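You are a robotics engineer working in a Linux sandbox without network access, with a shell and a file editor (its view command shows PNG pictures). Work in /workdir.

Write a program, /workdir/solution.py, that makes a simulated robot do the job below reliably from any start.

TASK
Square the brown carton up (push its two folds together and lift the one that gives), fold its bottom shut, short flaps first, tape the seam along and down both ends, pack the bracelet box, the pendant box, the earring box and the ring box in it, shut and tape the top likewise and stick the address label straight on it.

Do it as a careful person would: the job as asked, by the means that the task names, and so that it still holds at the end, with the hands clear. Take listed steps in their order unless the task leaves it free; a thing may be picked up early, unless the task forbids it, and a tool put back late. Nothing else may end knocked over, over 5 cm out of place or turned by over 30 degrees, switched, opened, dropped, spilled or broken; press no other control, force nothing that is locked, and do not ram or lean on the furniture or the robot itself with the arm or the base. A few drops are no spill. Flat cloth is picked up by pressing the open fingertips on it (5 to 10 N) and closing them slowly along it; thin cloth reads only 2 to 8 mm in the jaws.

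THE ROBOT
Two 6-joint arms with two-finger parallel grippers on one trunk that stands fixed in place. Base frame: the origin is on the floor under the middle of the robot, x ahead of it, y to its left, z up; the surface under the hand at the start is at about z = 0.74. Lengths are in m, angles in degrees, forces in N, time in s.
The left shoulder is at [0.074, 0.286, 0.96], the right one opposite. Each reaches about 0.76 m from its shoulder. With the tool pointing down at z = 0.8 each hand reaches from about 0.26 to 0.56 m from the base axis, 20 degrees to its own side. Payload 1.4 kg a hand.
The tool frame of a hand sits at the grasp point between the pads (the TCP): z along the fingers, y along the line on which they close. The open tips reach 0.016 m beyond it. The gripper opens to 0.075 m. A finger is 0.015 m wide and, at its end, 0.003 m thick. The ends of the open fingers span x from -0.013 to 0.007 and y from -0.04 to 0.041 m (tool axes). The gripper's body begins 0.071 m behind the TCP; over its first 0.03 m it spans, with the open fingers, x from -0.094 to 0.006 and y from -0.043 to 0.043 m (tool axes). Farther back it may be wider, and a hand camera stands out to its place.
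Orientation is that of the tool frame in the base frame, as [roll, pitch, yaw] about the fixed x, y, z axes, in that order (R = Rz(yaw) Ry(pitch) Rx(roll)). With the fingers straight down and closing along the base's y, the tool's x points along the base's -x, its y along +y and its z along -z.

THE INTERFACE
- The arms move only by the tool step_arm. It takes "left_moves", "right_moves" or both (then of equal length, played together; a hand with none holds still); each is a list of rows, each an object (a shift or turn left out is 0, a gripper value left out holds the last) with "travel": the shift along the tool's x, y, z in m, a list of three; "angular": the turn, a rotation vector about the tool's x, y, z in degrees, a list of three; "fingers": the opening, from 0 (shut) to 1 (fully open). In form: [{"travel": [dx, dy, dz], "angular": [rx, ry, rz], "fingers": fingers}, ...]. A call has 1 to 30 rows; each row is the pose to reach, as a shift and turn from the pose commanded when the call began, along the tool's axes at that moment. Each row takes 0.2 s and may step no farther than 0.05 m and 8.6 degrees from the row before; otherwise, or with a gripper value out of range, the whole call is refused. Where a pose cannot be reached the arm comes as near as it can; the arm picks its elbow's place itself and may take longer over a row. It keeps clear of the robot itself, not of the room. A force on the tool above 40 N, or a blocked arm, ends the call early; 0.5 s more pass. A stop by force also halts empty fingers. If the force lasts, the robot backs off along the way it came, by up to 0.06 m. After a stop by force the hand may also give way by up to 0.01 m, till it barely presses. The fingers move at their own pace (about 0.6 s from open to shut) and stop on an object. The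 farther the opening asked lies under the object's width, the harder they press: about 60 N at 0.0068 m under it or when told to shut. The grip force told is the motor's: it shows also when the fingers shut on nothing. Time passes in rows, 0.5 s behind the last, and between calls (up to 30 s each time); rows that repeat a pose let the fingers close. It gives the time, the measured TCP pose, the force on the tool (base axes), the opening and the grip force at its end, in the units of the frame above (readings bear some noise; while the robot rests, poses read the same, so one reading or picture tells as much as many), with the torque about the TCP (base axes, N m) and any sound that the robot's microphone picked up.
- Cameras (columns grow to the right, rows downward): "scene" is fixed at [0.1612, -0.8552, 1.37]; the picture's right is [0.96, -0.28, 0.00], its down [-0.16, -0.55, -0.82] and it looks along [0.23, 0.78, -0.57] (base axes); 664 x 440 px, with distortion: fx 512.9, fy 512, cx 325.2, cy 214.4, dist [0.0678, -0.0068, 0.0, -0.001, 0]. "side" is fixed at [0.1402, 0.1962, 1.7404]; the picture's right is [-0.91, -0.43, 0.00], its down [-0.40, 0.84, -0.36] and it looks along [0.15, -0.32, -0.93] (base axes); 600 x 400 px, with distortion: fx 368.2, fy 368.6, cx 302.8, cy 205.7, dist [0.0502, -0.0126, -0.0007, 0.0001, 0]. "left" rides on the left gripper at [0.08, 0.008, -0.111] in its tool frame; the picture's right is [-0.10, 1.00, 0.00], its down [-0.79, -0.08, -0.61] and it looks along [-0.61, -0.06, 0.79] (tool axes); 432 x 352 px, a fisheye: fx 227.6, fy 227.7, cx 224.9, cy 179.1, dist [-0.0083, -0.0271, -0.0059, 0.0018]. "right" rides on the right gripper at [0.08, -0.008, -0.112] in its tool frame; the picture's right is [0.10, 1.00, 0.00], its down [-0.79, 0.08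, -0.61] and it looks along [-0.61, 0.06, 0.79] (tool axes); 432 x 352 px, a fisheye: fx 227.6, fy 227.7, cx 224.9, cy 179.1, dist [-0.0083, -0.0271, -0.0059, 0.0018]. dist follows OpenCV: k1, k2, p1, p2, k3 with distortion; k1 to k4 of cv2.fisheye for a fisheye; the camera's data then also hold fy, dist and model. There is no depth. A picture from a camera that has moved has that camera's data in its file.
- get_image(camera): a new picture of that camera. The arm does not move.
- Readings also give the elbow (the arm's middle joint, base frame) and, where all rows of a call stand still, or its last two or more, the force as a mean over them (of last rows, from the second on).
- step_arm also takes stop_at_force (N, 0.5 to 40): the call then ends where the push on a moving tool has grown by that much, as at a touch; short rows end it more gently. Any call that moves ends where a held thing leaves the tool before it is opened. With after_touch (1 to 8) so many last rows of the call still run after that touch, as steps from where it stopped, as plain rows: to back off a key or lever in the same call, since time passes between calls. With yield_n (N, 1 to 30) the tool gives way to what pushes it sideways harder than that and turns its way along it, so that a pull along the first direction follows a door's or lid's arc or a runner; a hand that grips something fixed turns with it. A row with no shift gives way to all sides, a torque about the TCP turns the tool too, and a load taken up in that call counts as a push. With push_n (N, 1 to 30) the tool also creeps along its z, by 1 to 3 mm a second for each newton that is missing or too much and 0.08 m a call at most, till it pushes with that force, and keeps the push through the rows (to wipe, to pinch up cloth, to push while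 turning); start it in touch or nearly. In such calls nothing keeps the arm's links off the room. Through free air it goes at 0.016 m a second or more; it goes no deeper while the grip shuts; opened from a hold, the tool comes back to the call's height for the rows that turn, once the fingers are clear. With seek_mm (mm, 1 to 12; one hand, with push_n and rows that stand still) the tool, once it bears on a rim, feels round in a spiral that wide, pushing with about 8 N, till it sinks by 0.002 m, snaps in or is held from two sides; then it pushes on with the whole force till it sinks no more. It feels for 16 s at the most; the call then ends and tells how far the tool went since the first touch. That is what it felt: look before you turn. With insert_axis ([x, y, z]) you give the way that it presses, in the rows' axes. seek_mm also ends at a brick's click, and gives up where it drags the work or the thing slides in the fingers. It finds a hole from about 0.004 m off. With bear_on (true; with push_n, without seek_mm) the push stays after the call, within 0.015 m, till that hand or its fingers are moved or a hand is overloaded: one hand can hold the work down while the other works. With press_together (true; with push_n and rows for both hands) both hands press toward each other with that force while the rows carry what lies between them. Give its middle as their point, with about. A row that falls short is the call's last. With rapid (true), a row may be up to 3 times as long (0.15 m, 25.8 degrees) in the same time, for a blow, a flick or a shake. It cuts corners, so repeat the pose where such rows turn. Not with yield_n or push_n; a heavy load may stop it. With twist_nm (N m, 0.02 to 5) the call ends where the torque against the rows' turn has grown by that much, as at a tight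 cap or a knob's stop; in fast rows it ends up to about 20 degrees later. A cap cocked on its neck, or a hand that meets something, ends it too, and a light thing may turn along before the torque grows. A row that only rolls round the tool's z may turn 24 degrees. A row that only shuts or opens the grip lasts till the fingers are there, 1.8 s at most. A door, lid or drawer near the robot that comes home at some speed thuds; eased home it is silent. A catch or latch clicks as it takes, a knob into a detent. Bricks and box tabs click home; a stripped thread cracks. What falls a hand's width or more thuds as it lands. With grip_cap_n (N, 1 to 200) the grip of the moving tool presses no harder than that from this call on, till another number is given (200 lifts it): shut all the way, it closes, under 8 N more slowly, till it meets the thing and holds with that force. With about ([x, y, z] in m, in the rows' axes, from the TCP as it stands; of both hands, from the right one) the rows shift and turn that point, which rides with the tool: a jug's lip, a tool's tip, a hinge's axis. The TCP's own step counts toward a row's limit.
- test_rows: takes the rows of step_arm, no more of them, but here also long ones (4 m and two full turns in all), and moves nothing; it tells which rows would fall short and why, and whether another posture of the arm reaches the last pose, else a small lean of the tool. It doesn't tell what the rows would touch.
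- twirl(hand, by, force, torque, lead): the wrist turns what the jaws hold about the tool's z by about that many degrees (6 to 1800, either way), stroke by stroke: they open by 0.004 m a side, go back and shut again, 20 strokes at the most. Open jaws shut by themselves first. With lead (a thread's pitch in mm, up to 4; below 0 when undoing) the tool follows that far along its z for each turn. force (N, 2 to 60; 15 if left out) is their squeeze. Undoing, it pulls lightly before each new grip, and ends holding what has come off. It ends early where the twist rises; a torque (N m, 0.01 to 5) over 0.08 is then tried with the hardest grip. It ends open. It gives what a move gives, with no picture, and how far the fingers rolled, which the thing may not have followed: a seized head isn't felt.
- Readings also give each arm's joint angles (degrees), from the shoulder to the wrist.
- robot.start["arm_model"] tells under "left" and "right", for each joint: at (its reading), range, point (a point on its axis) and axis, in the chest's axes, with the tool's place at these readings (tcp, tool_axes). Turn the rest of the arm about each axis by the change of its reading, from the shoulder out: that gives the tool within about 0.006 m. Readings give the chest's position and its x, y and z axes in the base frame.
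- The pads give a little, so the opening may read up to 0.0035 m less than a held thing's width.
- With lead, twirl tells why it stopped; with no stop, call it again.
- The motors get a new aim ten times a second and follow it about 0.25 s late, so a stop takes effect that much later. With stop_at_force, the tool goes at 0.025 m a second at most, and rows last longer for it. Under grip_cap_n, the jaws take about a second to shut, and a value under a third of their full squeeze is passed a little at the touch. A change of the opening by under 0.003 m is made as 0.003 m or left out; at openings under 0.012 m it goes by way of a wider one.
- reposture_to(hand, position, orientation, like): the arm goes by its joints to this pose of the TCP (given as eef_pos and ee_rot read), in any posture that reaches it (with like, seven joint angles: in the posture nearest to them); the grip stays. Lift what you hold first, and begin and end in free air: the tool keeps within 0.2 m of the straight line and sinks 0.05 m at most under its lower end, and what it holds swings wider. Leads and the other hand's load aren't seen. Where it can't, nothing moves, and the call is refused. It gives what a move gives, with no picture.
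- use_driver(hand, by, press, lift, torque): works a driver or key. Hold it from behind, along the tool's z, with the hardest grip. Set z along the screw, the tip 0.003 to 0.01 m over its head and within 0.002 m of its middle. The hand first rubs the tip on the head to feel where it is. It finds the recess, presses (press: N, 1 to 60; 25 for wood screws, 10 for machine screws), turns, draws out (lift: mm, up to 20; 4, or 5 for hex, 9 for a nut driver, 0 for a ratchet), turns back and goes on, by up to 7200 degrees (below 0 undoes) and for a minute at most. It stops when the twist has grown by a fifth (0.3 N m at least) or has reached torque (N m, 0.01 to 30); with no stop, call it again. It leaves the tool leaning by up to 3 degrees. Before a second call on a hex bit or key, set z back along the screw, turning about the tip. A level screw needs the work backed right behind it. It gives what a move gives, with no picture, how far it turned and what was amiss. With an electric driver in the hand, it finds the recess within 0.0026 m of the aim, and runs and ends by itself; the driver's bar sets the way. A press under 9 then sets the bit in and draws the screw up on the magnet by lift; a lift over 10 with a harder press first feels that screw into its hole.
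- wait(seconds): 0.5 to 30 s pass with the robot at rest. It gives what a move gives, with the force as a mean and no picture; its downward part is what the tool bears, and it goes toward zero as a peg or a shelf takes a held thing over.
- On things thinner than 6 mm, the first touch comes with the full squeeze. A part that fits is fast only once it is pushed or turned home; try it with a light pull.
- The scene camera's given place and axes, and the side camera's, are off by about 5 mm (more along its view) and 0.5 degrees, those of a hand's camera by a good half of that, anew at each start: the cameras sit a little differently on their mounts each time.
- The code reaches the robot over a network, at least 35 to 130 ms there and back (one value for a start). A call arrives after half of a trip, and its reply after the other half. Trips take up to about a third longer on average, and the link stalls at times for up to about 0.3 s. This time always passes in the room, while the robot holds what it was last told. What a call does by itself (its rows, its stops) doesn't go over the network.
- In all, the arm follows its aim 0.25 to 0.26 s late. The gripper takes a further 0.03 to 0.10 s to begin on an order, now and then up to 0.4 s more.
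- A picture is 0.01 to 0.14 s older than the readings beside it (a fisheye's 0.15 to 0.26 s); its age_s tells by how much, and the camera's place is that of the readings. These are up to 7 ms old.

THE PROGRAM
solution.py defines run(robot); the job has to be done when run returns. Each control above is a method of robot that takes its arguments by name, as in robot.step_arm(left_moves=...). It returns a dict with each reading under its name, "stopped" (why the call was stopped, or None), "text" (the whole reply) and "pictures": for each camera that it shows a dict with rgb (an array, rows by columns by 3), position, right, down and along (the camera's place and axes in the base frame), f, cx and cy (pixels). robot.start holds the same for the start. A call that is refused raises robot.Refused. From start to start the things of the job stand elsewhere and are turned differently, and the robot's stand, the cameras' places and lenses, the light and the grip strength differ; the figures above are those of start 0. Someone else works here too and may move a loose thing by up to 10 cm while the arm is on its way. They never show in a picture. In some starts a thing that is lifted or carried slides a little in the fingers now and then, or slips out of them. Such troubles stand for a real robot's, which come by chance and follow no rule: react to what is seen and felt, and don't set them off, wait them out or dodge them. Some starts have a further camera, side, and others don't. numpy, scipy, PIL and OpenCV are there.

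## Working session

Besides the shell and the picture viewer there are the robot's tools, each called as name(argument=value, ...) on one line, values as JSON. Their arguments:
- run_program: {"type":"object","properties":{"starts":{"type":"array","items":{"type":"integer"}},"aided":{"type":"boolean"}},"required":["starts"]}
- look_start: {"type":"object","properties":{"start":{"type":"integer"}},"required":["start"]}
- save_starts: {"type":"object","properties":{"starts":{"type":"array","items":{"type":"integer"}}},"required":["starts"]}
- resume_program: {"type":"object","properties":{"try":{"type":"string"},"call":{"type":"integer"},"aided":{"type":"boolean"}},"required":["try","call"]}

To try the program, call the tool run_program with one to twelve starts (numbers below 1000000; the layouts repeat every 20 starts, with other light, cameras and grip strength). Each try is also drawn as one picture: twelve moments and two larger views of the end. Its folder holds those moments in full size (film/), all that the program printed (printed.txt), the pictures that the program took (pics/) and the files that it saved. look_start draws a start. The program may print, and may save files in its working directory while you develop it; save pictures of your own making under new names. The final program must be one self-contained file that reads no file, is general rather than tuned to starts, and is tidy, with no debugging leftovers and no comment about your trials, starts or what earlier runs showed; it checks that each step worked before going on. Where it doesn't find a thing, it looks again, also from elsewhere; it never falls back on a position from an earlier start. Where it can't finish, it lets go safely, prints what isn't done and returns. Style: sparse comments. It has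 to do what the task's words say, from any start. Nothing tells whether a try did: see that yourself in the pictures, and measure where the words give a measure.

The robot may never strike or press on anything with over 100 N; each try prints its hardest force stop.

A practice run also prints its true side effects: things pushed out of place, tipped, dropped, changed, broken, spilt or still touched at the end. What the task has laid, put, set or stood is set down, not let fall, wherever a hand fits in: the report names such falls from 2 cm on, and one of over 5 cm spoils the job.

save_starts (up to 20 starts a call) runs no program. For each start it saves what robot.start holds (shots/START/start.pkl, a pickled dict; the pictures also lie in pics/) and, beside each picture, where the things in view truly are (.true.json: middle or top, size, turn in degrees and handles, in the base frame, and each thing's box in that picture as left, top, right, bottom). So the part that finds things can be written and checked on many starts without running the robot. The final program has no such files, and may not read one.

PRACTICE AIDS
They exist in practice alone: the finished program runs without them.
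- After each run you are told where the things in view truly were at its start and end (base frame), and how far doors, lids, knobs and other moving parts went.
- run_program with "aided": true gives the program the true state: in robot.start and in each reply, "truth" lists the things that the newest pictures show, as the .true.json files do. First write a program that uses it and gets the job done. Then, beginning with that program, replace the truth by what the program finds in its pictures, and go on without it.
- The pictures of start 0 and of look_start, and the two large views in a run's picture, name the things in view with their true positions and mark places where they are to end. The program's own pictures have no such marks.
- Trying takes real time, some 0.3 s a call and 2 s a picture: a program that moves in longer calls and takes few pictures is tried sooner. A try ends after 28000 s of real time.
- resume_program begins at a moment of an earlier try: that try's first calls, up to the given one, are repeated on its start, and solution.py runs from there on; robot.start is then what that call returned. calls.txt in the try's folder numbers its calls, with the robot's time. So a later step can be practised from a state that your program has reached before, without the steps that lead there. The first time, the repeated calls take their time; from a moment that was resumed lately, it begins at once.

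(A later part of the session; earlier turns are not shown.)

View /workdir/v/a.png

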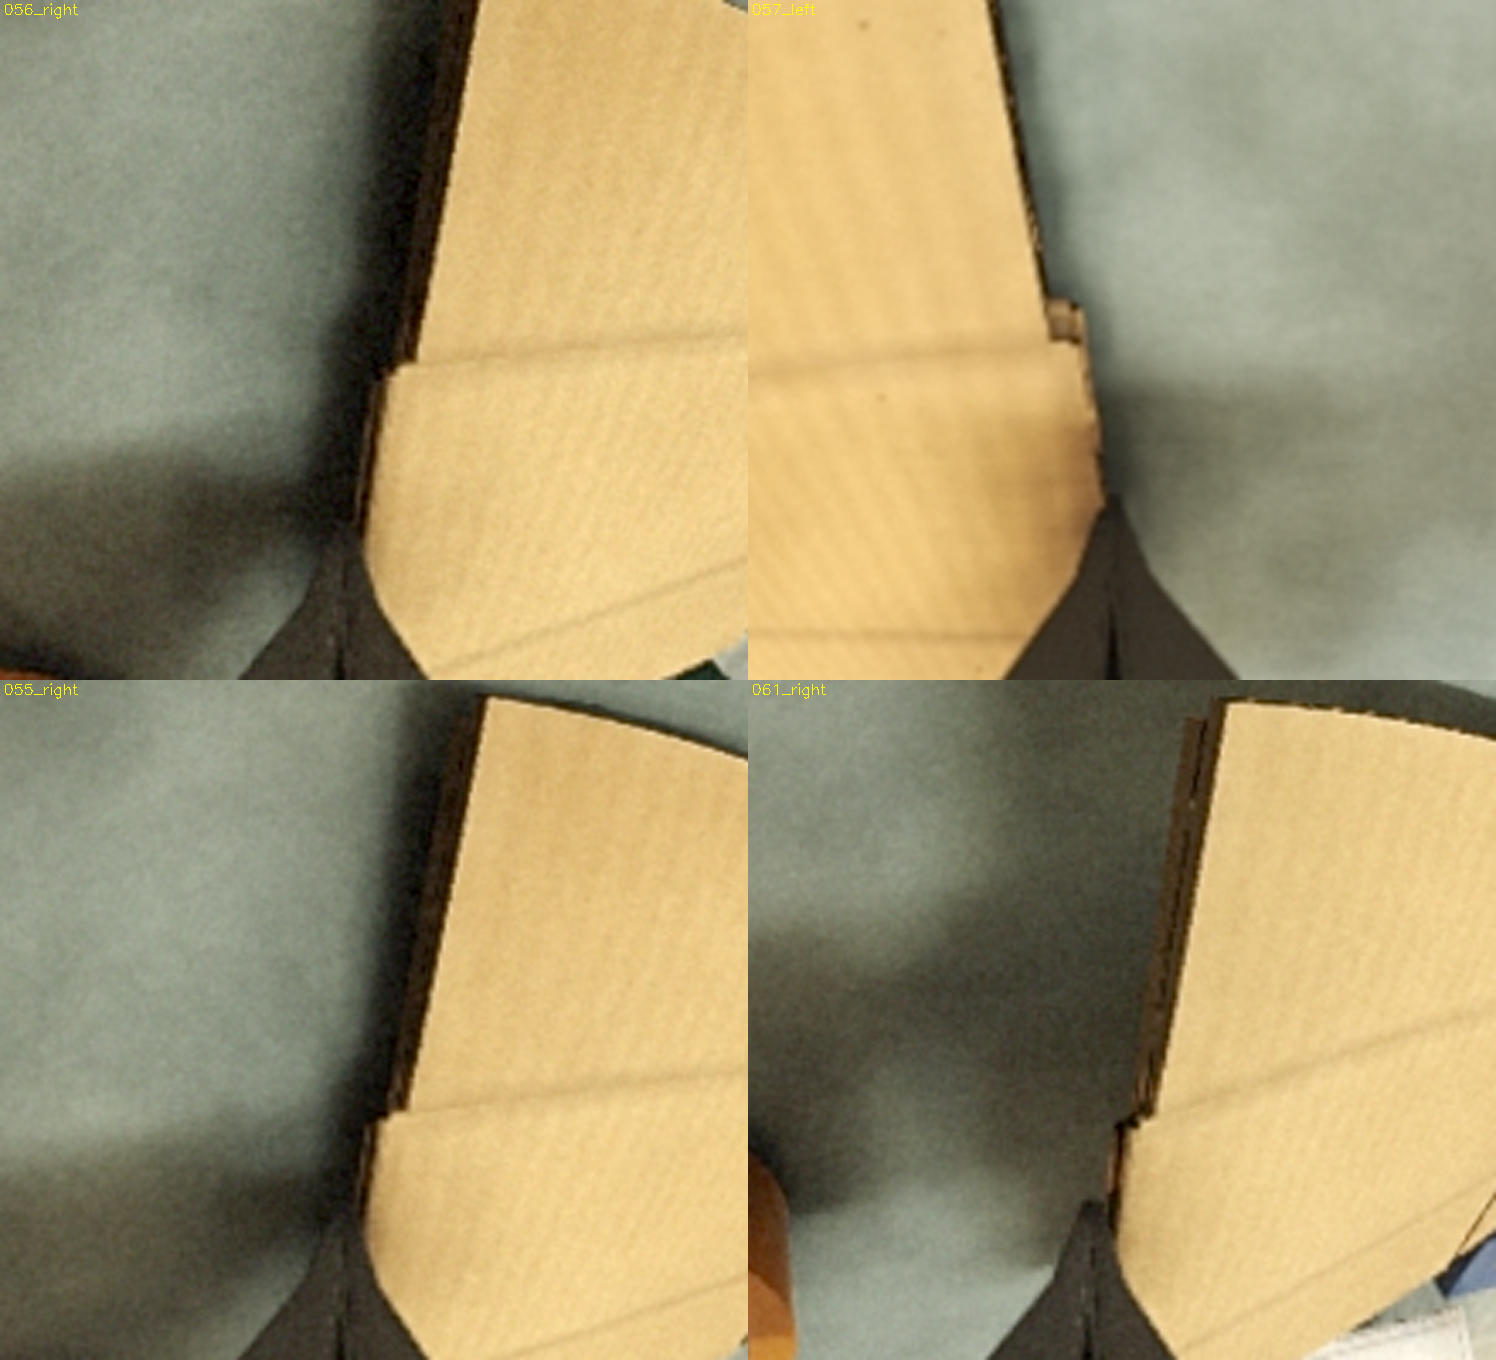

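```bash
cd /workdir && ls && wc -l src/*.py && cat src/base.py
```

```text
__pycache__
cal1.pkl
cal1.py
cal2.py
last.sh
lib.py
mk.sh
pics
plan_cal.py
rep.sh
runs
shots
show.py
solution.py
src
start0
v
  135 src/arms.py
  159 src/base.py
   96 src/dev.py
   59 src/survey.py
  159 src/vision.py
   15 src/x.py
  623 total
import numpy as np
import cv2
from scipy.optimize import least_squares
from scipy.spatial.transform import Rotation as Rot

TABLE = 0.74
X, Y, Z = np.eye(3)
HANDS = ('left', 'right')
STIFFNESS = np.array([95.0, 95.0, 95.0, 29.0, 14.0, 13.0])
PLAY = np.array([0.15, 0.1, 0.0, 0.2, 0.3, 0.35])


class Failed(Exception):
    pass


def vec(*a):
    return np.array(a, float)


def unit(v):
    return np.asarray(v, float) / np.linalg.norm(v)


def turn(axis, deg):
    return Rot.from_rotvec(unit(axis) * np.radians(deg)).as_matrix()


def rotvec(R):
    return Rot.from_matrix(R).as_rotvec(degrees=True)


def wrap(a, period=360.0):
    return (a + period / 2) % period - period / 2


def frame(R=np.eye(3), p=(0, 0, 0)):
    T = np.eye(4)
    T[:3, :3], T[:3, 3] = R, p
    return T


def inv(T):
    return frame(T[:3, :3].T, -T[:3, :3].T @ T[:3, 3])


def at(T, pts):
    return np.asarray(pts, float) @ T[:3, :3].T + T[:3, 3]


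def shifted(T, d):
    return frame(T[:3, :3], T[:3, 3] + d)


def tool(p, z, x):
    """Tool pose with the fingers along z and the camera side towards x."""
    z = unit(z)
    x = unit(np.asarray(x, float) - z * np.dot(x, z))
    return frame(np.column_stack([x, np.cross(z, x), z]), p)


def down(p, yaw=0.0):
    return tool(p, -Z, turn(Z, yaw) @ -X)


def blend(A, B, s):
    w = Rot.from_matrix(A[:3, :3].T @ B[:3, :3]).as_rotvec()
    return frame(A[:3, :3] @ Rot.from_rotvec(w * s).as_matrix(), A[:3, 3] + s * (B[:3, 3] - A[:3, 3]))


def apart(A, B):
    return np.linalg.norm(A[:3, 3] - B[:3, 3]), np.linalg.norm(rotvec(A[:3, :3].T @ B[:3, :3]))


class Kinematics:
    JOINTS = [0, 1, 3, 4, 5, 6]

    def __init__(self, model, chest):
        pick = lambda key: np.array(model[key], float)[self.JOINTS]
        self.q0, self.limits = pick('at'), pick('range')
        self.points = pick('point') + chest
        self.axes = np.array([unit(a) for a in pick('axis')])
        axes = Rot.from_matrix(np.array(model['tool_axes']).T).as_matrix()
        self.tcp = frame(axes, np.array(model['tcp']) + chest)
        self.cross = [np.cross(np.eye(3), a) for a in self.axes]

    def chain(self, q):
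        T, links = np.eye(4), []
        for K, p, a in zip(self.cross, self.points, np.radians(q - self.q0)):
            R = np.eye(3) + np.sin(a) * K + (1 - np.cos(a)) * K @ K
            T = T @ frame(R, p - R @ p)
            links.append(T)
        return links

    def forward(self, q):
        return self.chain(q)[-1] @ self.tcp

    def jacobian(self, q):
        links = self.chain(q)
        T = links[-1] @ self.tcp
        axes = np.array([L[:3, :3] @ a for L, a in zip(links, self.axes)])
        points = np.array([at(L, p) for L, p in zip(links, self.points)])
        return T, np.vstack([np.cross(axes, T[:3, 3] - points).T, axes.T])

    def solve(self, goal, q, offset=0.0, margin=2.0):
        """Joint angles nearest to q for a pose, and the remaining miss in metres."""
        q = np.array(q, float)
        weight = vec(1, 1, 1, 0.2, 0.2, 0.2)
        for _ in range(40):
            T, J = self.jacobian(q)
            e = weight * np.r_[goal[:3, 3] - T[:3, 3], np.radians(rotvec(goal[:3, :3] @ T[:3, :3].T))]
            if np.linalg.norm(e) < 2e-4:
                break
            J = J * weight[:, None]
            step = np.degrees(np.linalg.solve(J.T @ J + 1e-4 * np.eye(6), J.T @ e))
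            step *= min(1.0, 25 / np.abs(step).max())
            q = np.clip(q + step, self.limits[:, 0] + offset + margin, self.limits[:, 1] + offset - margin)
        return q, np.linalg.norm(e)


class View:
    """One picture with its camera model; T is the camera's pose (right, down, along)."""

    def __init__(self, pic):
        self.rgb = np.ascontiguousarray(pic['rgb'])
        R = np.column_stack([pic['right'], pic['down'], pic['along']])
        self.T = frame(Rot.from_matrix(R).as_matrix(), pic['position'])
        self.f = vec(pic['f'], pic.get('fy', pic['f']))
        self.c = vec(pic['cx'], pic['cy'])
        self.dist = np.array(pic.get('dist', np.zeros(5)), float)
        self.fisheye = pic.get('model') == 'fisheye'

    def project(self, pts, T=None):
        p = at(inv(self.T if T is None else T), pts)
        k = self.dist
        if self.fisheye:
            r = np.maximum(np.hypot(p[..., 0], p[..., 1]), 1e-9)
            t = np.minimum(np.arctan2(r, p[..., 2]), 1.35)
            s = t * t
            xy = p[..., :2] * (t * (1 + s * (k[0] + s * (k[1] + s * (k[2] + s * k[3])))) / r)[..., None]
        else:
            x, y = (p[..., i] / np.maximum(p[..., 2], 1e-3) for i in (0, 1))
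            s = np.minimum(x * x + y * y, 2.0)
            g = 1 + s * (k[0] + s * (k[1] + s * k[4]))
            xy = np.stack([x * g + 2 * k[2] * x * y + k[3] * (s + 2 * x * x),
                           y * g + 2 * k[3] * x * y + k[2] * (s + 2 * y * y)], -1)
        return xy * self.f + self.c

    def rays(self, px):
        xy = ((np.asarray(px, float) - self.c) / self.f).reshape(-1, 1, 2)
        undo = cv2.fisheye.undistortPoints if self.fisheye else cv2.undistortPoints
        xy = undo(xy, np.eye(3), self.dist).reshape(-1, 2)
        d = np.column_stack([xy, np.ones(len(xy))]) @ self.T[:3, :3].T
        return d / np.linalg.norm(d, axis=1, keepdims=True)

    def on_level(self, px, z):
        d = self.rays(px)
        return self.T[:3, 3] + d * ((z - self.T[2, 3]) / d[:, 2:])
```

```bash
cd /workdir && cat src/arms.py src/dev.py src/x.py && cat mk.sh rep.sh last.sh show.py lib.py
```

```text
class Arms:
    """Moves the hands by true poses, making up for the joints' offsets and friction."""

    def __init__(self, robot):
        self.robot, self.reply = robot, robot.start
        start = robot.start
        self.kin = {h: Kinematics(start['arm_model'][h], vec(*start['chest position'])) for h in HANDS}
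        self.offset = {h: np.zeros(6) for h in HANDS}
        self.mount = {h: inv(self.read(h)) @ View(start['pictures'][h]).T for h in HANDS}
        self.fixed = {c: View(p).T for c, p in start['pictures'].items() if c not in HANDS}
        self.lag = {h: np.zeros(6) for h in HANDS}
        self.heading = {h: np.zeros(6) for h in HANDS}
        self.sent, self.aim, self.push = {}, {}, {}
        for hand in HANDS:
            self.rest(hand)

    def rest(self, hand):
        self.sent[hand] = self.read(hand)
        self.aim[hand] = self.joints(hand)
        self.push[hand] = np.zeros(6)

    def read(self, hand):
        R = Rot.from_euler('xyz', self.reply[hand + '_ee_rot'], degrees=True).as_matrix()
        return frame(R, self.reply[hand + '_eef_pos'])

    def motors(self, hand):
        return np.array(self.reply[hand + '_joint angles'])[Kinematics.JOINTS]

    def joints(self, hand):
        return self.motors(hand) + self.offset[hand]

    def pose(self, hand):
        return self.kin[hand].forward(self.joints(hand) - PLAY * self.heading[hand])

    def told(self, hand):
        return self.kin[hand].forward(self.aim[hand])

    def width(self, hand):
        return self.reply[hand + '_grip_width']

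    def force(self, hand):
        return vec(*self.reply[hand + '_ft_force'])

    def look(self, camera):
        view = View(self.robot.get_image(camera=camera)['pictures'][camera])
        view.name = camera
        view.T = self.pose(camera) @ self.mount[camera] if camera in HANDS else self.fixed[camera]
        view.hands = {h: (self.joints(h), self.width(h)) for h in HANDS}
        return view

    def wait(self, seconds=0.5):
        self.reply = self.robot.wait(seconds=seconds)

    def solve(self, hand, goal, q=None):
        return self.kin[hand].solve(goal, self.aim[hand] if q is None else q, self.offset[hand])

    def play(self, paths, fingers=None, push=None, **options):
        """Runs lists of joint angles, one a row; returns why the motion stopped, or None."""
        n = max(len(p) for p in paths.values())
        state = {h: (self.aim[h], self.heading[h], self.sent[h]) for h in paths}
        push = {h: np.r_[push[h], 0, 0, 0][:6] if push and h in push else self.push[h] for h in paths}
        rows = []
        for i in range(n):
            last = dict(state)
            for hand, path in paths.items():
                q, kin = path[min(i, len(path) - 1)], self.kin[hand]
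                heading = np.clip(last[hand][1] + (q - last[hand][0]) / 0.5, -1, 1)
                wrench = self.push[hand] + (push[hand] - self.push[hand]) * (i + 1) / n
                motor = q - self.offset[hand] + (self.lag[hand] + PLAY) * heading
                motor += np.degrees(kin.jacobian(q)[1].T @ wrench / STIFFNESS)
                state[hand] = q, heading, kin.forward(np.clip(motor, kin.limits[:, 0] + 0.5, kin.limits[:, 1] - 0.5))
            parts = 1 + int(max(max(apart(last[h][2], state[h][2]) / vec(0.048, 8.2)) for h in paths))
            rows += [{h: (*state[h][:2], blend(last[h][2], state[h][2], (k + 1) / parts)) for h in paths}
                     for k in range(parts)]
        self.push.update(push)
        while rows:
            count = len(rows) if len(rows) <= 30 else 24
            count = next((i for i in range(count) for h in paths if apart(self.sent[h], rows[i][h][2])[1] > 160), count)
            now, rows = rows[:count], rows[count:]
            moves = {}
            for hand in paths:
                steps = [inv(self.sent[hand]) @ row[hand][2] for row in now]
                moves[hand + '_moves'] = [{'travel': D[:3, 3].tolist(), 'angular': rotvec(D[:3, :3]).tolist()}
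                                          for D in steps]
                if fingers and hand in fingers:
                    moves[hand + '_moves'][0]['fingers'] = float(np.clip(fingers[hand] / 0.075, 0, 1))
            self.reply = self.robot.step_arm(**moves, **options)
            for hand in paths:
                self.aim[hand], self.heading[hand], self.sent[hand] = now[-1][hand]
            if self.reply['stopped']:
                for hand in paths:
                    self.rest(hand)
                return self.reply['stopped']
        return None

    def go(self, speed=0.2, spin=35.0, fingers=None, hold=0, **options):
        """Moves one or both hands through waypoints, side by side, at speed (m/s) and spin (deg/s)."""
        ways = {h: options.pop(h) for h in HANDS if h in options}
        ways = {h: [self.told(h)] + (list(w) if isinstance(w, list) else [w]) for h, w in ways.items()}
        legs = max(len(w) for w in ways.values()) - 1
        ways = {h: w + w[-1:] * (legs + 1 - len(w)) for h, w in ways.items()}
        cost = [max(max(apart(w[i], w[i + 1]) / vec(speed, spin)) for w in ways.values()) / 0.2 + 1e-6
                for i in range(legs)]
        ends = np.r_[0, np.cumsum(cost)]
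        marks = np.interp(np.linspace(0, ends[-1], int(np.ceil(ends[-1])) + 1)[1:], ends, np.arange(legs + 1))
        index = np.minimum(marks.astype(int), legs - 1)
        paths = {}
        for hand, w in ways.items():
            path = [self.aim[hand]]
            for i, s in zip(index, marks):
                q, miss = self.solve(hand, blend(w[i], w[i + 1], s - i), path[-1])
                path.append(q)
                if miss > 0.004:
                    print('MISS', hand, round(miss, 3), np.round(q))
            paths[hand] = path[1:] + path[-1:] * hold
        if fingers is not None and not isinstance(fingers, dict):
            fingers = dict.fromkeys(ways, fingers)
        return self.play(paths, fingers, **options)

    def swing(self, rate=40.0, fingers=None, hold=0, **goals):
        """Moves straight in joint space to joint angles, or through a list of them."""
        paths = {}
        for hand, way in goals.items():
            path = [self.aim[hand]]
            for q in way if isinstance(way, list) else [way]:
                n = 1 + int(np.abs((q - path[-1]) * vec(1.3, 1.3, 1, 1, 1, 0.8)).max() / rate / 0.2)
                path += list(np.linspace(path[-1], q, n + 1)[1:])
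            paths[hand] = path[1:] + path[-1:] * hold
        if fingers is not None and not isinstance(fingers, dict):
            fingers = dict.fromkeys(goals, fingers)
        return self.play(paths, fingers)

    def grip(self, hand, opening, **options):
        return self.play({hand: [self.aim[hand]]}, {hand: opening}, **options)


import pickle as _pk
np.set_printoptions(precision=4, suppress=True, linewidth=200)
CAM = {'right': frame(np.array([[0.10, 1.0, 0.0], [-0.79, 0.08, -0.61], [-0.61, 0.06, 0.79]]).T, (0.08, -0.008, -0.112)),
       'left': frame(np.array([[-0.10, 1.0, 0.0], [-0.79, -0.08, -0.61], [-0.61, -0.06, 0.79]]).T, (0.08, 0.008, -0.111))}
for _h in CAM: CAM[_h][:3, :3] = Rot.from_matrix(CAM[_h][:3, :3]).as_matrix()


def truth(A):
    return {t['name'].replace('brown carton ', ''): t for t in A.reply.get('truth', [])}


def st(A, tag='', hands=HANDS):
    s = f"[{A.reply['time']:.1f}] {tag} stop={A.reply['stopped']}"
    for h in hands:
        d = A.pose(h)[:3, 3] - A.told(h)[:3, 3]
        s += f" | {h[0]} p{np.round(A.pose(h)[:3,3],3)} lag{np.round(d*1000).astype(int)} {apart(A.pose(h),A.told(h))[1]:.1f}d F{np.round(A.force(h)).astype(int)} w{A.width(h)*1000:.1f}"
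    for k in A.reply:
        if 'sound' in k or 'hear' in k or 'micro' in k: s += f" {k}:{A.reply[k]}"
    print(s)


def look_pose(hand, target, dist, direction, up):
    """tool pose whose camera looks at target along direction"""
    a = unit(direction); d = unit(-np.asarray(up, float) + a * np.dot(up, a))
    return frame(np.column_stack([np.cross(d, a), d, a]), np.asarray(target) - a * dist) @ inv(CAM[hand])


def watchdog(seconds):
    import faulthandler
    faulthandler.dump_traceback_later(seconds, exit=True)


class Counted:
    def __init__(self, robot, calls=0):
        self._r, self.calls, self.start, self.Refused = robot, calls, robot.start, robot.Refused
    def __getattr__(self, name):
        f = getattr(self._r, name)
        def g(**kw):
            self.calls += 1
            return f(**kw)
        return g


def checkpoint(A, name, **extra):
    A.wait(0.5)
    d = {k: v for k, v in A.__dict__.items() if k not in ('robot', 'kin')}
    d['kin'] = {h: k.__dict__ for h, k in A.kin.items()}
    _pk.dump((d, extra, A.robot.calls), open(f'ck_{name}.pkl', 'wb'))
    print('CHECKPOINT', name, 'call', A.robot.calls)


def restore(robot, run, name):
    import glob
    d, extra, calls = _pk.load(open(glob.glob(f'/workdir/runs/{run}*/ck_{name}.pkl')[0], 'rb'))
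    A = Arms.__new__(Arms); A.__dict__.update(d); A.robot = Counted(robot, calls)
    A.kin = {}
    A.__dict__.setdefault('push', {h: np.zeros(6) for h in HANDS})
    for h, k in d['kin'].items():
        A.kin[h] = Kinematics.__new__(Kinematics); A.kin[h].__dict__.update(k)
    return A, extra


def angles(A):
    T = truth(A)
    s = ' '.join(f"{''.join(w[0] if w != 'back' else 'k' for w in n.split())}={t['now']:.0f}" for n, t in sorted(T.items()) if 'now' in t)
    c = T.get('brown carton')
    print('   ', s, '' if c is None else (c['centre'], c['yaw'], c['tilt']))


_LOG = open('log.txt', 'a', buffering=1) if '/runs/' in __import__('os').getcwd() else None
def print(*a, **k):
    __import__('builtins').print(*a, **k, file=_LOG)


def flat_truth(A):
    T=truth(A); c=vec(*T['inside']['top']); yaw=T['inside']['yaw']
    c=c+turn(Z,yaw)@Y*0.042
    return on_table(c[0],c[1],yaw)


def tip(F, p, z, x):
    T = F @ tool(p, z, x)
    return shifted(T, -0.016 * T[:3, 2])


def snap(A, *cams):
    for c in cams or ('scene', 'side'):
        A.look(c)


def stiff(A):
    for h in HANDS:
        qc, _ = A.kin[h].solve(A.sent[h], A.motors(h), margin=0)
        tau = A.kin[h].jacobian(A.motors(h))[1].T @ np.r_[A.force(h), A.reply[h + '_moment']]
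        print('      ', h[0], 'dq', np.round(qc - A.motors(h), 1), 'tau', np.round(-tau, 2), 'k', np.round(-tau / np.radians(qc - A.motors(h))))
def run(robot):
    watchdog(400)
    A,e=restore(robot,'005_start8','cal'); F=e['F']; a=F[:3,0]
    L=lambda a,z,b=-0.0: tip(F,(a,b,z),(0.15,0.35,-1),-Y)
    R=lambda a,z,b=-0.0: tip(F,(a,b,z),(-0.45,0.25,-1),-Y)
    A.go(left=[L(-0.11,0.16),L(-0.11,0.03)],right=[R(0.255,0.16),R(0.255,0.03)],fingers=0,hold=1)
    A.go(left=L(-0.108,-0.002),right=R(0.255,0.0),speed=0.04,hold=1); st(A,'down')
    A.go(left=L(-0.104,-0.002),right=R(0.24,0.002),speed=0.02,hold=2,push=dict(left=a*8,right=-a*10)); st(A,'touch'); angles(A); stiff(A)
    A.go(left=L(-0.104,-0.002),right=R(0.24,0.015),speed=0.02,hold=2,push=dict(left=a*12,right=-a*15)); st(A,'lift'); angles(A)
    for f in (20,25,30,35):
        A.go(left=L(-0.104,-0.002),right=R(0.24,0.02),speed=0.02,hold=3,push=dict(left=a*f,right=-a*f)); st(A,f'f{f}'); angles(A)
        if f==30: stiff(A)
        if truth(A)['left wall']['now']>5: break
    snap(A,'right','left','side')
    checkpoint(A,'sq',F=F)
#!/bin/bash
# mk.sh part... : concatenates src parts into solution.py
cd /workdir; : > solution.py
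for p in "$@"; do cat src/$p.py >> solution.py; echo >> solution.py; done
python3 -m py_compile solution.py
#!/bin/bash
D=$(/workdir/last.sh); date; echo $D; cat $D/log.txt | cut -c1-260; tail -5 $D/printed.txt; ls $D/pics/*.png | xargs -n1 basename | sed 's/.png//' | tr '\n' ' '
#!/bin/bash
ls -dt /workdir/runs/*/ | head -1 | sed 's:/$::'
#!/usr/bin/env python3
"""show.py out scale cols file[:x0,y0,x1,y1] ... -> v/out.png"""
import sys, cv2, numpy as np, os
out, scale, cols = sys.argv[1], float(sys.argv[2]), int(sys.argv[3])
ims=[]
for a in sys.argv[4:]:
    f,_,c=a.partition(':')
    im=cv2.imread(f)
    if im is None: print('missing',f); continue
    if c:
        x0,y0,x1,y1=map(int,c.split(',')); im=im[y0:y1,x0:x1]
    g=np.percentile(im,97)
    im=np.clip((im/ max(g,1)*0.92)**0.75*255,0,255).astype(np.uint8)
    im=cv2.resize(im,None,fx=scale,fy=scale,interpolation=cv2.INTER_CUBIC if scale>1 else cv2.INTER_AREA)
    cv2.putText(im,os.path.basename(f)[:-4],(3,14),0,0.5,(0,255,255),1)
    ims.append(im)
H=max(i.shape[0] for i in ims);W=max(i.shape[1] for i in ims)
ims=[np.pad(i,((0,H-i.shape[0]),(0,W-i.shape[1]),(0,0))) for i in ims]
while len(ims)%cols: ims.append(ims[0]*0)
cv2.imwrite(f'/workdir/v/{out}.png',np.vstack([np.hstack(ims[r:r+cols]) for r in range(0,len(ims),cols)]))
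import pickle, json, glob, os, sys
for _p in ('base','arms','vision','dev'): exec(open(f'/workdir/src/{_p}.py').read())
def start(i): return pickle.load(open(f'/workdir/shots/{i}/start.pkl','rb'))
def loadview(f):
    d=json.load(open(f[:-4]+'.json')); d['rgb']=cv2.imread(f)[:,:,::-1]; return View(d)
_s=start(0)
KIN={h:Kinematics(_s['arm_model'][h],vec(0,0,0.96)) for h in HANDS}
def ik(h,T,q=None):
    best=None
    for q0 in ([q] if q is not None else [KIN[h].q0, vec(0,50,70,0,90,0), vec(0,50,70,60,30,0), vec(0,50,70,60,150,0),vec(0,50,70,60,90,90),vec(0,50,70,60,90,-90)]):
        r=KIN[h].solve(T,q0)
        if best is None or r[1]<best[1]: best=r
        if r[1]<3e-4: break
    return best
def ortho(v,F,xr,yr,res=0.0005):
    xs=np.arange(xr[0],xr[1],res); ys=np.arange(yr[1],yr[0],-res)
    g=np.stack(np.meshgrid(xs,ys),-1); g=np.concatenate([g,g[...,:1]*0],-1)
    px=v.project(at(F,g)).astype(np.float32)
    im=cv2.remap(v.rgb[:,:,::-1].copy(),px[...,0],px[...,1],cv2.INTER_CUBIC)
    return np.clip((im/max(np.percentile(im,97),1)*0.92)**0.7*255,0,255).astype(np.uint8)
def grid(im,xr,yr,res=0.0005,step=0.02):
    o=im.copy()
    for x in np.arange(np.ceil(xr[0]/step)*step,xr[1],step):
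        c=int(round((x-xr[0])/res)); cv2.line(o,(c,0),(c,im.shape[0]),(255,255,0),1); cv2.putText(im,f'{x*100:.0f}',(c+2,12),0,0.4,(0,255,255)); cv2.putText(o,f'{x*100:.0f}',(c+2,12),0,0.4,(0,255,255))
    for y in np.arange(np.ceil(yr[0]/step)*step,yr[1],step):
        r=int(round((yr[1]-y)/res)); cv2.line(o,(0,r),(im.shape[1],r),(255,255,0),1); cv2.putText(im,f'{y*100:.0f}',(2,r-2),0,0.4,(0,255,255)); cv2.putText(o,f'{y*100:.0f}',(2,r-2),0,0.4,(0,255,255))
    return cv2.addWeighted(im,0.75,o,0.25,0)
def tile(ims,cols,name='a'):
    H=max(i.shape[0] for i in ims);W=max(i.shape[1] for i in ims)
    ims=[np.pad(i,((0,H-i.shape[0]),(0,W-i.shape[1]),(0,0))) for i in ims]
    while len(ims)%cols: ims.append(ims[0]*0)
    cv2.imwrite(f'/workdir/v/{name}.png',np.vstack([np.hstack(ims[r:r+cols]) for r in range(0,len(ims),cols)]))
def things(i):
    T={}
    for f in glob.glob(f'/workdir/shots/{i}/pics/*.true.json'):
        for t in json.load(open(f))['things']: T[t['name'].replace('brown carton ','')]=t
    return T
```

```bash
cd /workdir && cat src/vision.py src/survey.py
```

```text
def bilinear(image, px):
    m = px.astype(np.float32)
    return cv2.remap(image, m[..., 0], m[..., 1], cv2.INTER_LINEAR, borderMode=cv2.BORDER_CONSTANT, borderValue=np.nan)


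def nudge(T, d):
    """T shifted by d[:3] (m) and turned by d[3:] (degrees) about its own origin."""
    return frame(Rot.from_rotvec(d[3:], degrees=True).as_matrix() @ T[:3, :3], T[:3, 3] + d[:3])


def block(x, y, z):
    return np.array([(a, b, c) for a in x for b in y for c in z], float)


def hand_shape(opening):
    """Convex pieces of a hand in its tool frame."""
    pieces = [block((-0.094, 0.007), (-0.045, 0.045), (-0.1, -0.071)),
              block((-0.075, -0.014), (-0.03, 0.03), (-0.21, -0.1)),
              block((0.068, 0.103), (-0.02, 0.02), (-0.142, -0.105)),
              block((-0.015, 0.07), (-0.012, 0.012), (-0.145, -0.125))]
    for side in (-1, 1):
        y = lambda thick: side * (opening / 2 + vec(0, thick))
        pieces.append(np.vstack([block((-0.006, 0.007), y(0.003), (0.016,)), block((-0.056, 0.007), y(0.028), (-0.05,))]))
        pieces.append(block((-0.094, 0.007), side * (opening / 2 + vec(-0.015, 0.028)), (-0.072, -0.05)))
    return pieces


def silhouette(view, pieces, grow=0):
    mask = np.zeros(view.rgb.shape[:2], np.uint8)
    for piece in pieces:
        s = np.linspace(0, 1, 5)[:, None, None, None]
        pts = (s * piece[:, None] + (1 - s) * piece[None]).reshape(-1, 3)
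        local = at(inv(view.T), pts)
        pts = pts[local[:, 2] > 0.25 * np.linalg.norm(local, axis=1)]
        if len(pts) > 2:
            cv2.fillConvexPoly(mask, cv2.convexHull(np.round(view.project(pts)).astype(np.int32)), 1)
    return cv2.dilate(mask, np.ones((2 * grow + 1,) * 2, np.uint8)) > 0


def robot_mask(arms, view):
    """Pixels that the robot hides, or that lie outside a fisheye's circle."""
    pieces = []
    for hand, (q, opening) in view.hands.items():
        kin = arms.kin[hand]
        if hand == view.name:
            shape = hand_shape(opening)
            pieces += [at(view.T @ inv(arms.mount[hand]), p) for p in shape[:2] + shape[4:]]
            continue
        pieces += [at(kin.forward(q), p) for p in hand_shape(opening)]
        joints = [at(L, p) for L, p in zip(kin.chain(q), kin.points)]
        cube = block(*[(-0.042, 0.042)] * 3)
        pieces += [np.vstack([a + cube, b + cube]) for a, b in zip(joints, joints[1:])]
    mask = silhouette(view, pieces, 4)
    if view.fisheye:
        v, u = np.indices(mask.shape)
        mask |= np.hypot((u - view.c[0]) / view.f[0], (v - view.c[1]) / view.f[1]) > 0.97
    return mask


def brownness(arms, view):
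    rgb = cv2.GaussianBlur(view.rgb.astype(np.float32), (0, 0), 0.6)
    image = rgb[..., 0] - rgb[..., 2]
    image[robot_mask(arms, view)] = np.nan
    return image


def samples(segments, step=0.006):
    pts, dirs = [], []
    for p, q in np.asarray(segments, float):
        n = max(1, int(np.linalg.norm(q - p) / step))
        pts.append(p + np.outer((np.arange(n) + 0.5) / n, q - p))
        dirs.append(np.tile(unit(q - p), (n, 1)))
    return np.vstack(pts), np.vstack(dirs)


def find_edges(image, px, normals, reach):
    """Where the image falls most steeply along each normal, and by how much."""
    s = np.arange(-reach - 1, reach + 1.01, 0.5)
    profile = bilinear(image, px[:, None] + normals[:, None] * s[None, :, None])
    fall = np.nan_to_num(profile[:, :-4] - profile[:, 4:])
    k, i = np.clip(fall.argmax(1), 1, fall.shape[1] - 2), np.arange(len(px))
    a, b, c = fall[i, k - 1], fall[i, k], fall[i, k + 1]
    shift = s[k + 2] + 0.25 * np.clip((a - c) / np.minimum(a - 2 * b + c, -1e-6), -2, 2)
    return px + normals * shift[:, None], b * (a != 0) * (c != 0)


def locate_camera(view, image, pts, dirs, reaches=(30, 20, 12, 7, 4, 3)):
    """Corrects a camera's pose from a known anticlockwise outline; returns it, its information and the share found."""
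    d, scale = np.zeros(6), vec(0.02, 0.02, 0.02, 5, 5, 5)
    for reach in reaches:
        px = view.project(pts, nudge(view.T, d))
        t = view.project(pts + 0.001 * dirs, nudge(view.T, d)) - px
        normals = np.column_stack([-t[:, 1], t[:, 0]]) / np.linalg.norm(t, axis=1, keepdims=True)
        found, strength = find_edges(image, px, normals, reach)
        ok = strength > max(3, 0.3 * np.percentile(strength, 80))
        miss = lambda d: np.r_[((view.project(pts[ok], nudge(view.T, d)) - found[ok]) * normals[ok]).sum(1), 0.5 * d / scale]
        fit = least_squares(miss, d, loss='soft_l1' if reach > 7 else 'cauchy', f_scale=max(reach / 8, 0.5),
                            x_scale=scale, max_nfev=15)
        d = fit.x
    return nudge(view.T, d), fit.jac.T @ fit.jac, np.sum(np.abs(fit.fun[:-6]) < 1) / len(pts)


def flat_outline():
    corners = [(-0.0975, -0.119), (0.2385, -0.119), (0.2385, -0.05), (0.2415, -0.046), (0.2415, 0.046), (0.2385, 0.05),
               (0.2385, 0.119), (-0.0975, 0.119), (-0.0975, 0.05), (-0.1005, 0.044), (-0.1005, -0.044), (-0.0975, -0.05)]
    segments = [((*p, 0), (*q, 0)) for p, q in zip(corners, corners[1:] + corners[:1]) if np.hypot(*np.subtract(p, q)) > 0.02]
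    pts, dirs = samples(segments)
    pts[:, 2] = np.interp(pts[:, 0], (-0.1, 0.04), (0.0065, 0.0115))
    return pts, dirs


def on_table(x, y, yaw):
    return frame(turn(Z, yaw), (x, y, TABLE))


def yaw_of(T):
    return np.degrees(np.arctan2(T[1, 0], T[0, 0]))


def twist(A, B):
    return np.r_[A[:3, 3] - B[:3, 3], rotvec(A[:3, :3] @ B[:3, :3].T)]


def calibrate(arms, sightings, flat):
    """Joint offsets, camera places and the flat carton's pose that best explain the cameras' poses relative to it."""
    names = list(HANDS) + list(arms.fixed)
    spread = np.r_[0.05, 0.05, 10, [0.7, 0.7, 0.7, 3, 3, 3] * 2, [0.002] * 3 + [0.3] * 3, [0.002] * 3 + [0.3] * 3,
                   ([0.005] * 3 + [0.5] * 3) * len(arms.fixed)]
    weights = []
    for name, q, _, information in sightings:
        noise = np.linalg.inv(information) * 2 + np.diag(vec(0.001, 0.001, 0.001, 0.1, 0.1, 0.1) ** 2)
        if name in HANDS:
            T, J = arms.kin[name].jacobian(q)
            J[:3] += np.cross(J[3:].T, T[:3, :3] @ arms.mount[name][:3, 3]).T
            J[:3] *= np.pi / 180
            noise += J @ np.diag(vec(0.1, 0.15, 0.15, 0.3, 0.3, 0.5) ** 2) @ J.T
        weights.append(np.linalg.cholesky(np.linalg.inv(noise)).T)

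    def unpack(x):
        x = x * spread
        cameras = {n: nudge({**arms.mount, **arms.fixed}[n], x[15 + 6 * i:21 + 6 * i]) for i, n in enumerate(names)}
        return on_table(*(x[:3] + (*flat[:2, 3], yaw_of(flat)))), dict(left=x[3:9], right=x[9:15]), cameras

    def miss(x):
        carton, offset, cameras = unpack(x)
        errors = []
        for (name, q, seen, _), W in zip(sightings, weights):
            T = arms.kin[name].forward(q + offset[name]) @ cameras[name] if name in HANDS else cameras[name]
            errors.append(W @ twist(T, carton @ seen))
        return np.r_[np.concatenate(errors), x]

    fit = least_squares(miss, np.zeros(len(spread)), loss='soft_l1', f_scale=2.0, max_nfev=20)
    flat, offset, cameras = unpack(fit.x)
    for hand in HANDS:
        arms.aim[hand] = arms.aim[hand] + offset[hand] - arms.offset[hand]
        arms.offset[hand], arms.mount[hand] = offset[hand], cameras[hand]
    arms.fixed = {c: cameras[c] for c in arms.fixed}
    return flat, np.sqrt((fit.fun[:6 * len(sightings)].reshape(-1, 6) ** 2).mean(1))

PARK = {'left': vec(-15, 5, 100, 72, 90, 0), 'right': vec(-15, 5, 100, 72, 90, 0)}
HAND_POINTS = np.vstack(hand_shape(0.075))


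def survey_postures(arms, hand, flat, count=7):
    """Varied postures, high above the table, from which the hand's camera sees the flat carton."""
    kin, side = arms.kin[hand], 1 if hand == 'left' else -1
    view = View(arms.robot.start['pictures'][hand])
    view.name, view.hands, view.T = hand, {hand: (None, 0.075)}, arms.mount[hand]
    hidden = robot_mask(arms, view)
    rim = at(flat, flat_outline()[0][::6])
    bearing = rim.mean(0) - kin.points[0]
    bearing = -side * np.degrees(np.arctan2(bearing[1], bearing[0]))
    rng, good = np.random.default_rng(0), []
    for _ in range(2500):
        q = rng.uniform((bearing - 35, -5, 50, 15, 50, -85), (bearing + 15, 55, 120, 82, 130, 85))
        T = kin.forward(q)
        pts = at(T, HAND_POINTS)
        if not 0.875 < pts[:, 2].min() < 0.97 or pts[:, 0].min() < 0.17 or pts[:, 0].max() > flat[0, 3] + 0.17:
            continue
        u, v = view.project(rim, T @ arms.mount[hand]).astype(int).T
        inside = (u > 15) & (u < hidden.shape[1] - 15) & (v > 15) & (v < hidden.shape[0] - 15)
        seen = np.sum(~hidden[v[inside], u[inside]]) / len(rim)
        good.append((seen - 0.5 * np.linalg.norm(at(T, arms.mount[hand][:3, 3]) - rim.mean(0)), q))
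    pool = np.array([q for _, q in sorted(good, key=lambda g: -g[0])[:max(count, len(good) // 5)]])
    chosen = [pool[0]]
    for _ in range(count - 1):
        gap = np.min([np.linalg.norm((pool - q) / vec(15, 20, 25, 20, 20, 50), axis=1) for q in chosen], axis=0)
        chosen.append(pool[gap.argmax()])
    return sorted(chosen, key=lambda q: q[5])


def survey(arms, flat):
    pts, dirs = flat_outline()
    sightings = []

    def sight(view):
        T, information, share = locate_camera(view, brownness(arms, view), at(flat, pts), dirs @ flat[:3, :3].T)
        q = arms.motors(view.name) - PLAY * arms.heading[view.name] if view.name in HANDS else None
        print(view.name, round(share, 2), np.round(twist(T, view.T) * vec(1e3, 1e3, 1e3, 1, 1, 1), 1))
        if share > 0.4:
            sightings.append((view.name, q, inv(flat) @ T, information))

    arms.swing(**PARK, fingers=0.075)
    for camera in arms.fixed:
        sight(arms.look(camera))
    for hand in HANDS:
        lags = []
        for q in survey_postures(arms, hand, flat):
            arms.swing(**{hand: q}, hold=1)
            sight(arms.look(hand))
            lags.append((q - arms.joints(hand)) * arms.heading[hand] + arms.lag[hand])
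            print('   lag', np.round(lags[-1], 1), arms.heading[hand])
        arms.lag[hand] = np.median(lags, axis=0)
        arms.swing(**{hand: PARK[hand]})
    flat, misfit = calibrate(arms, sightings, flat)
    print('misfit', np.round(misfit, 1), '\noffset', arms.offset, '\nflat', flat[:3, 3], yaw_of(flat))
    return flat
```

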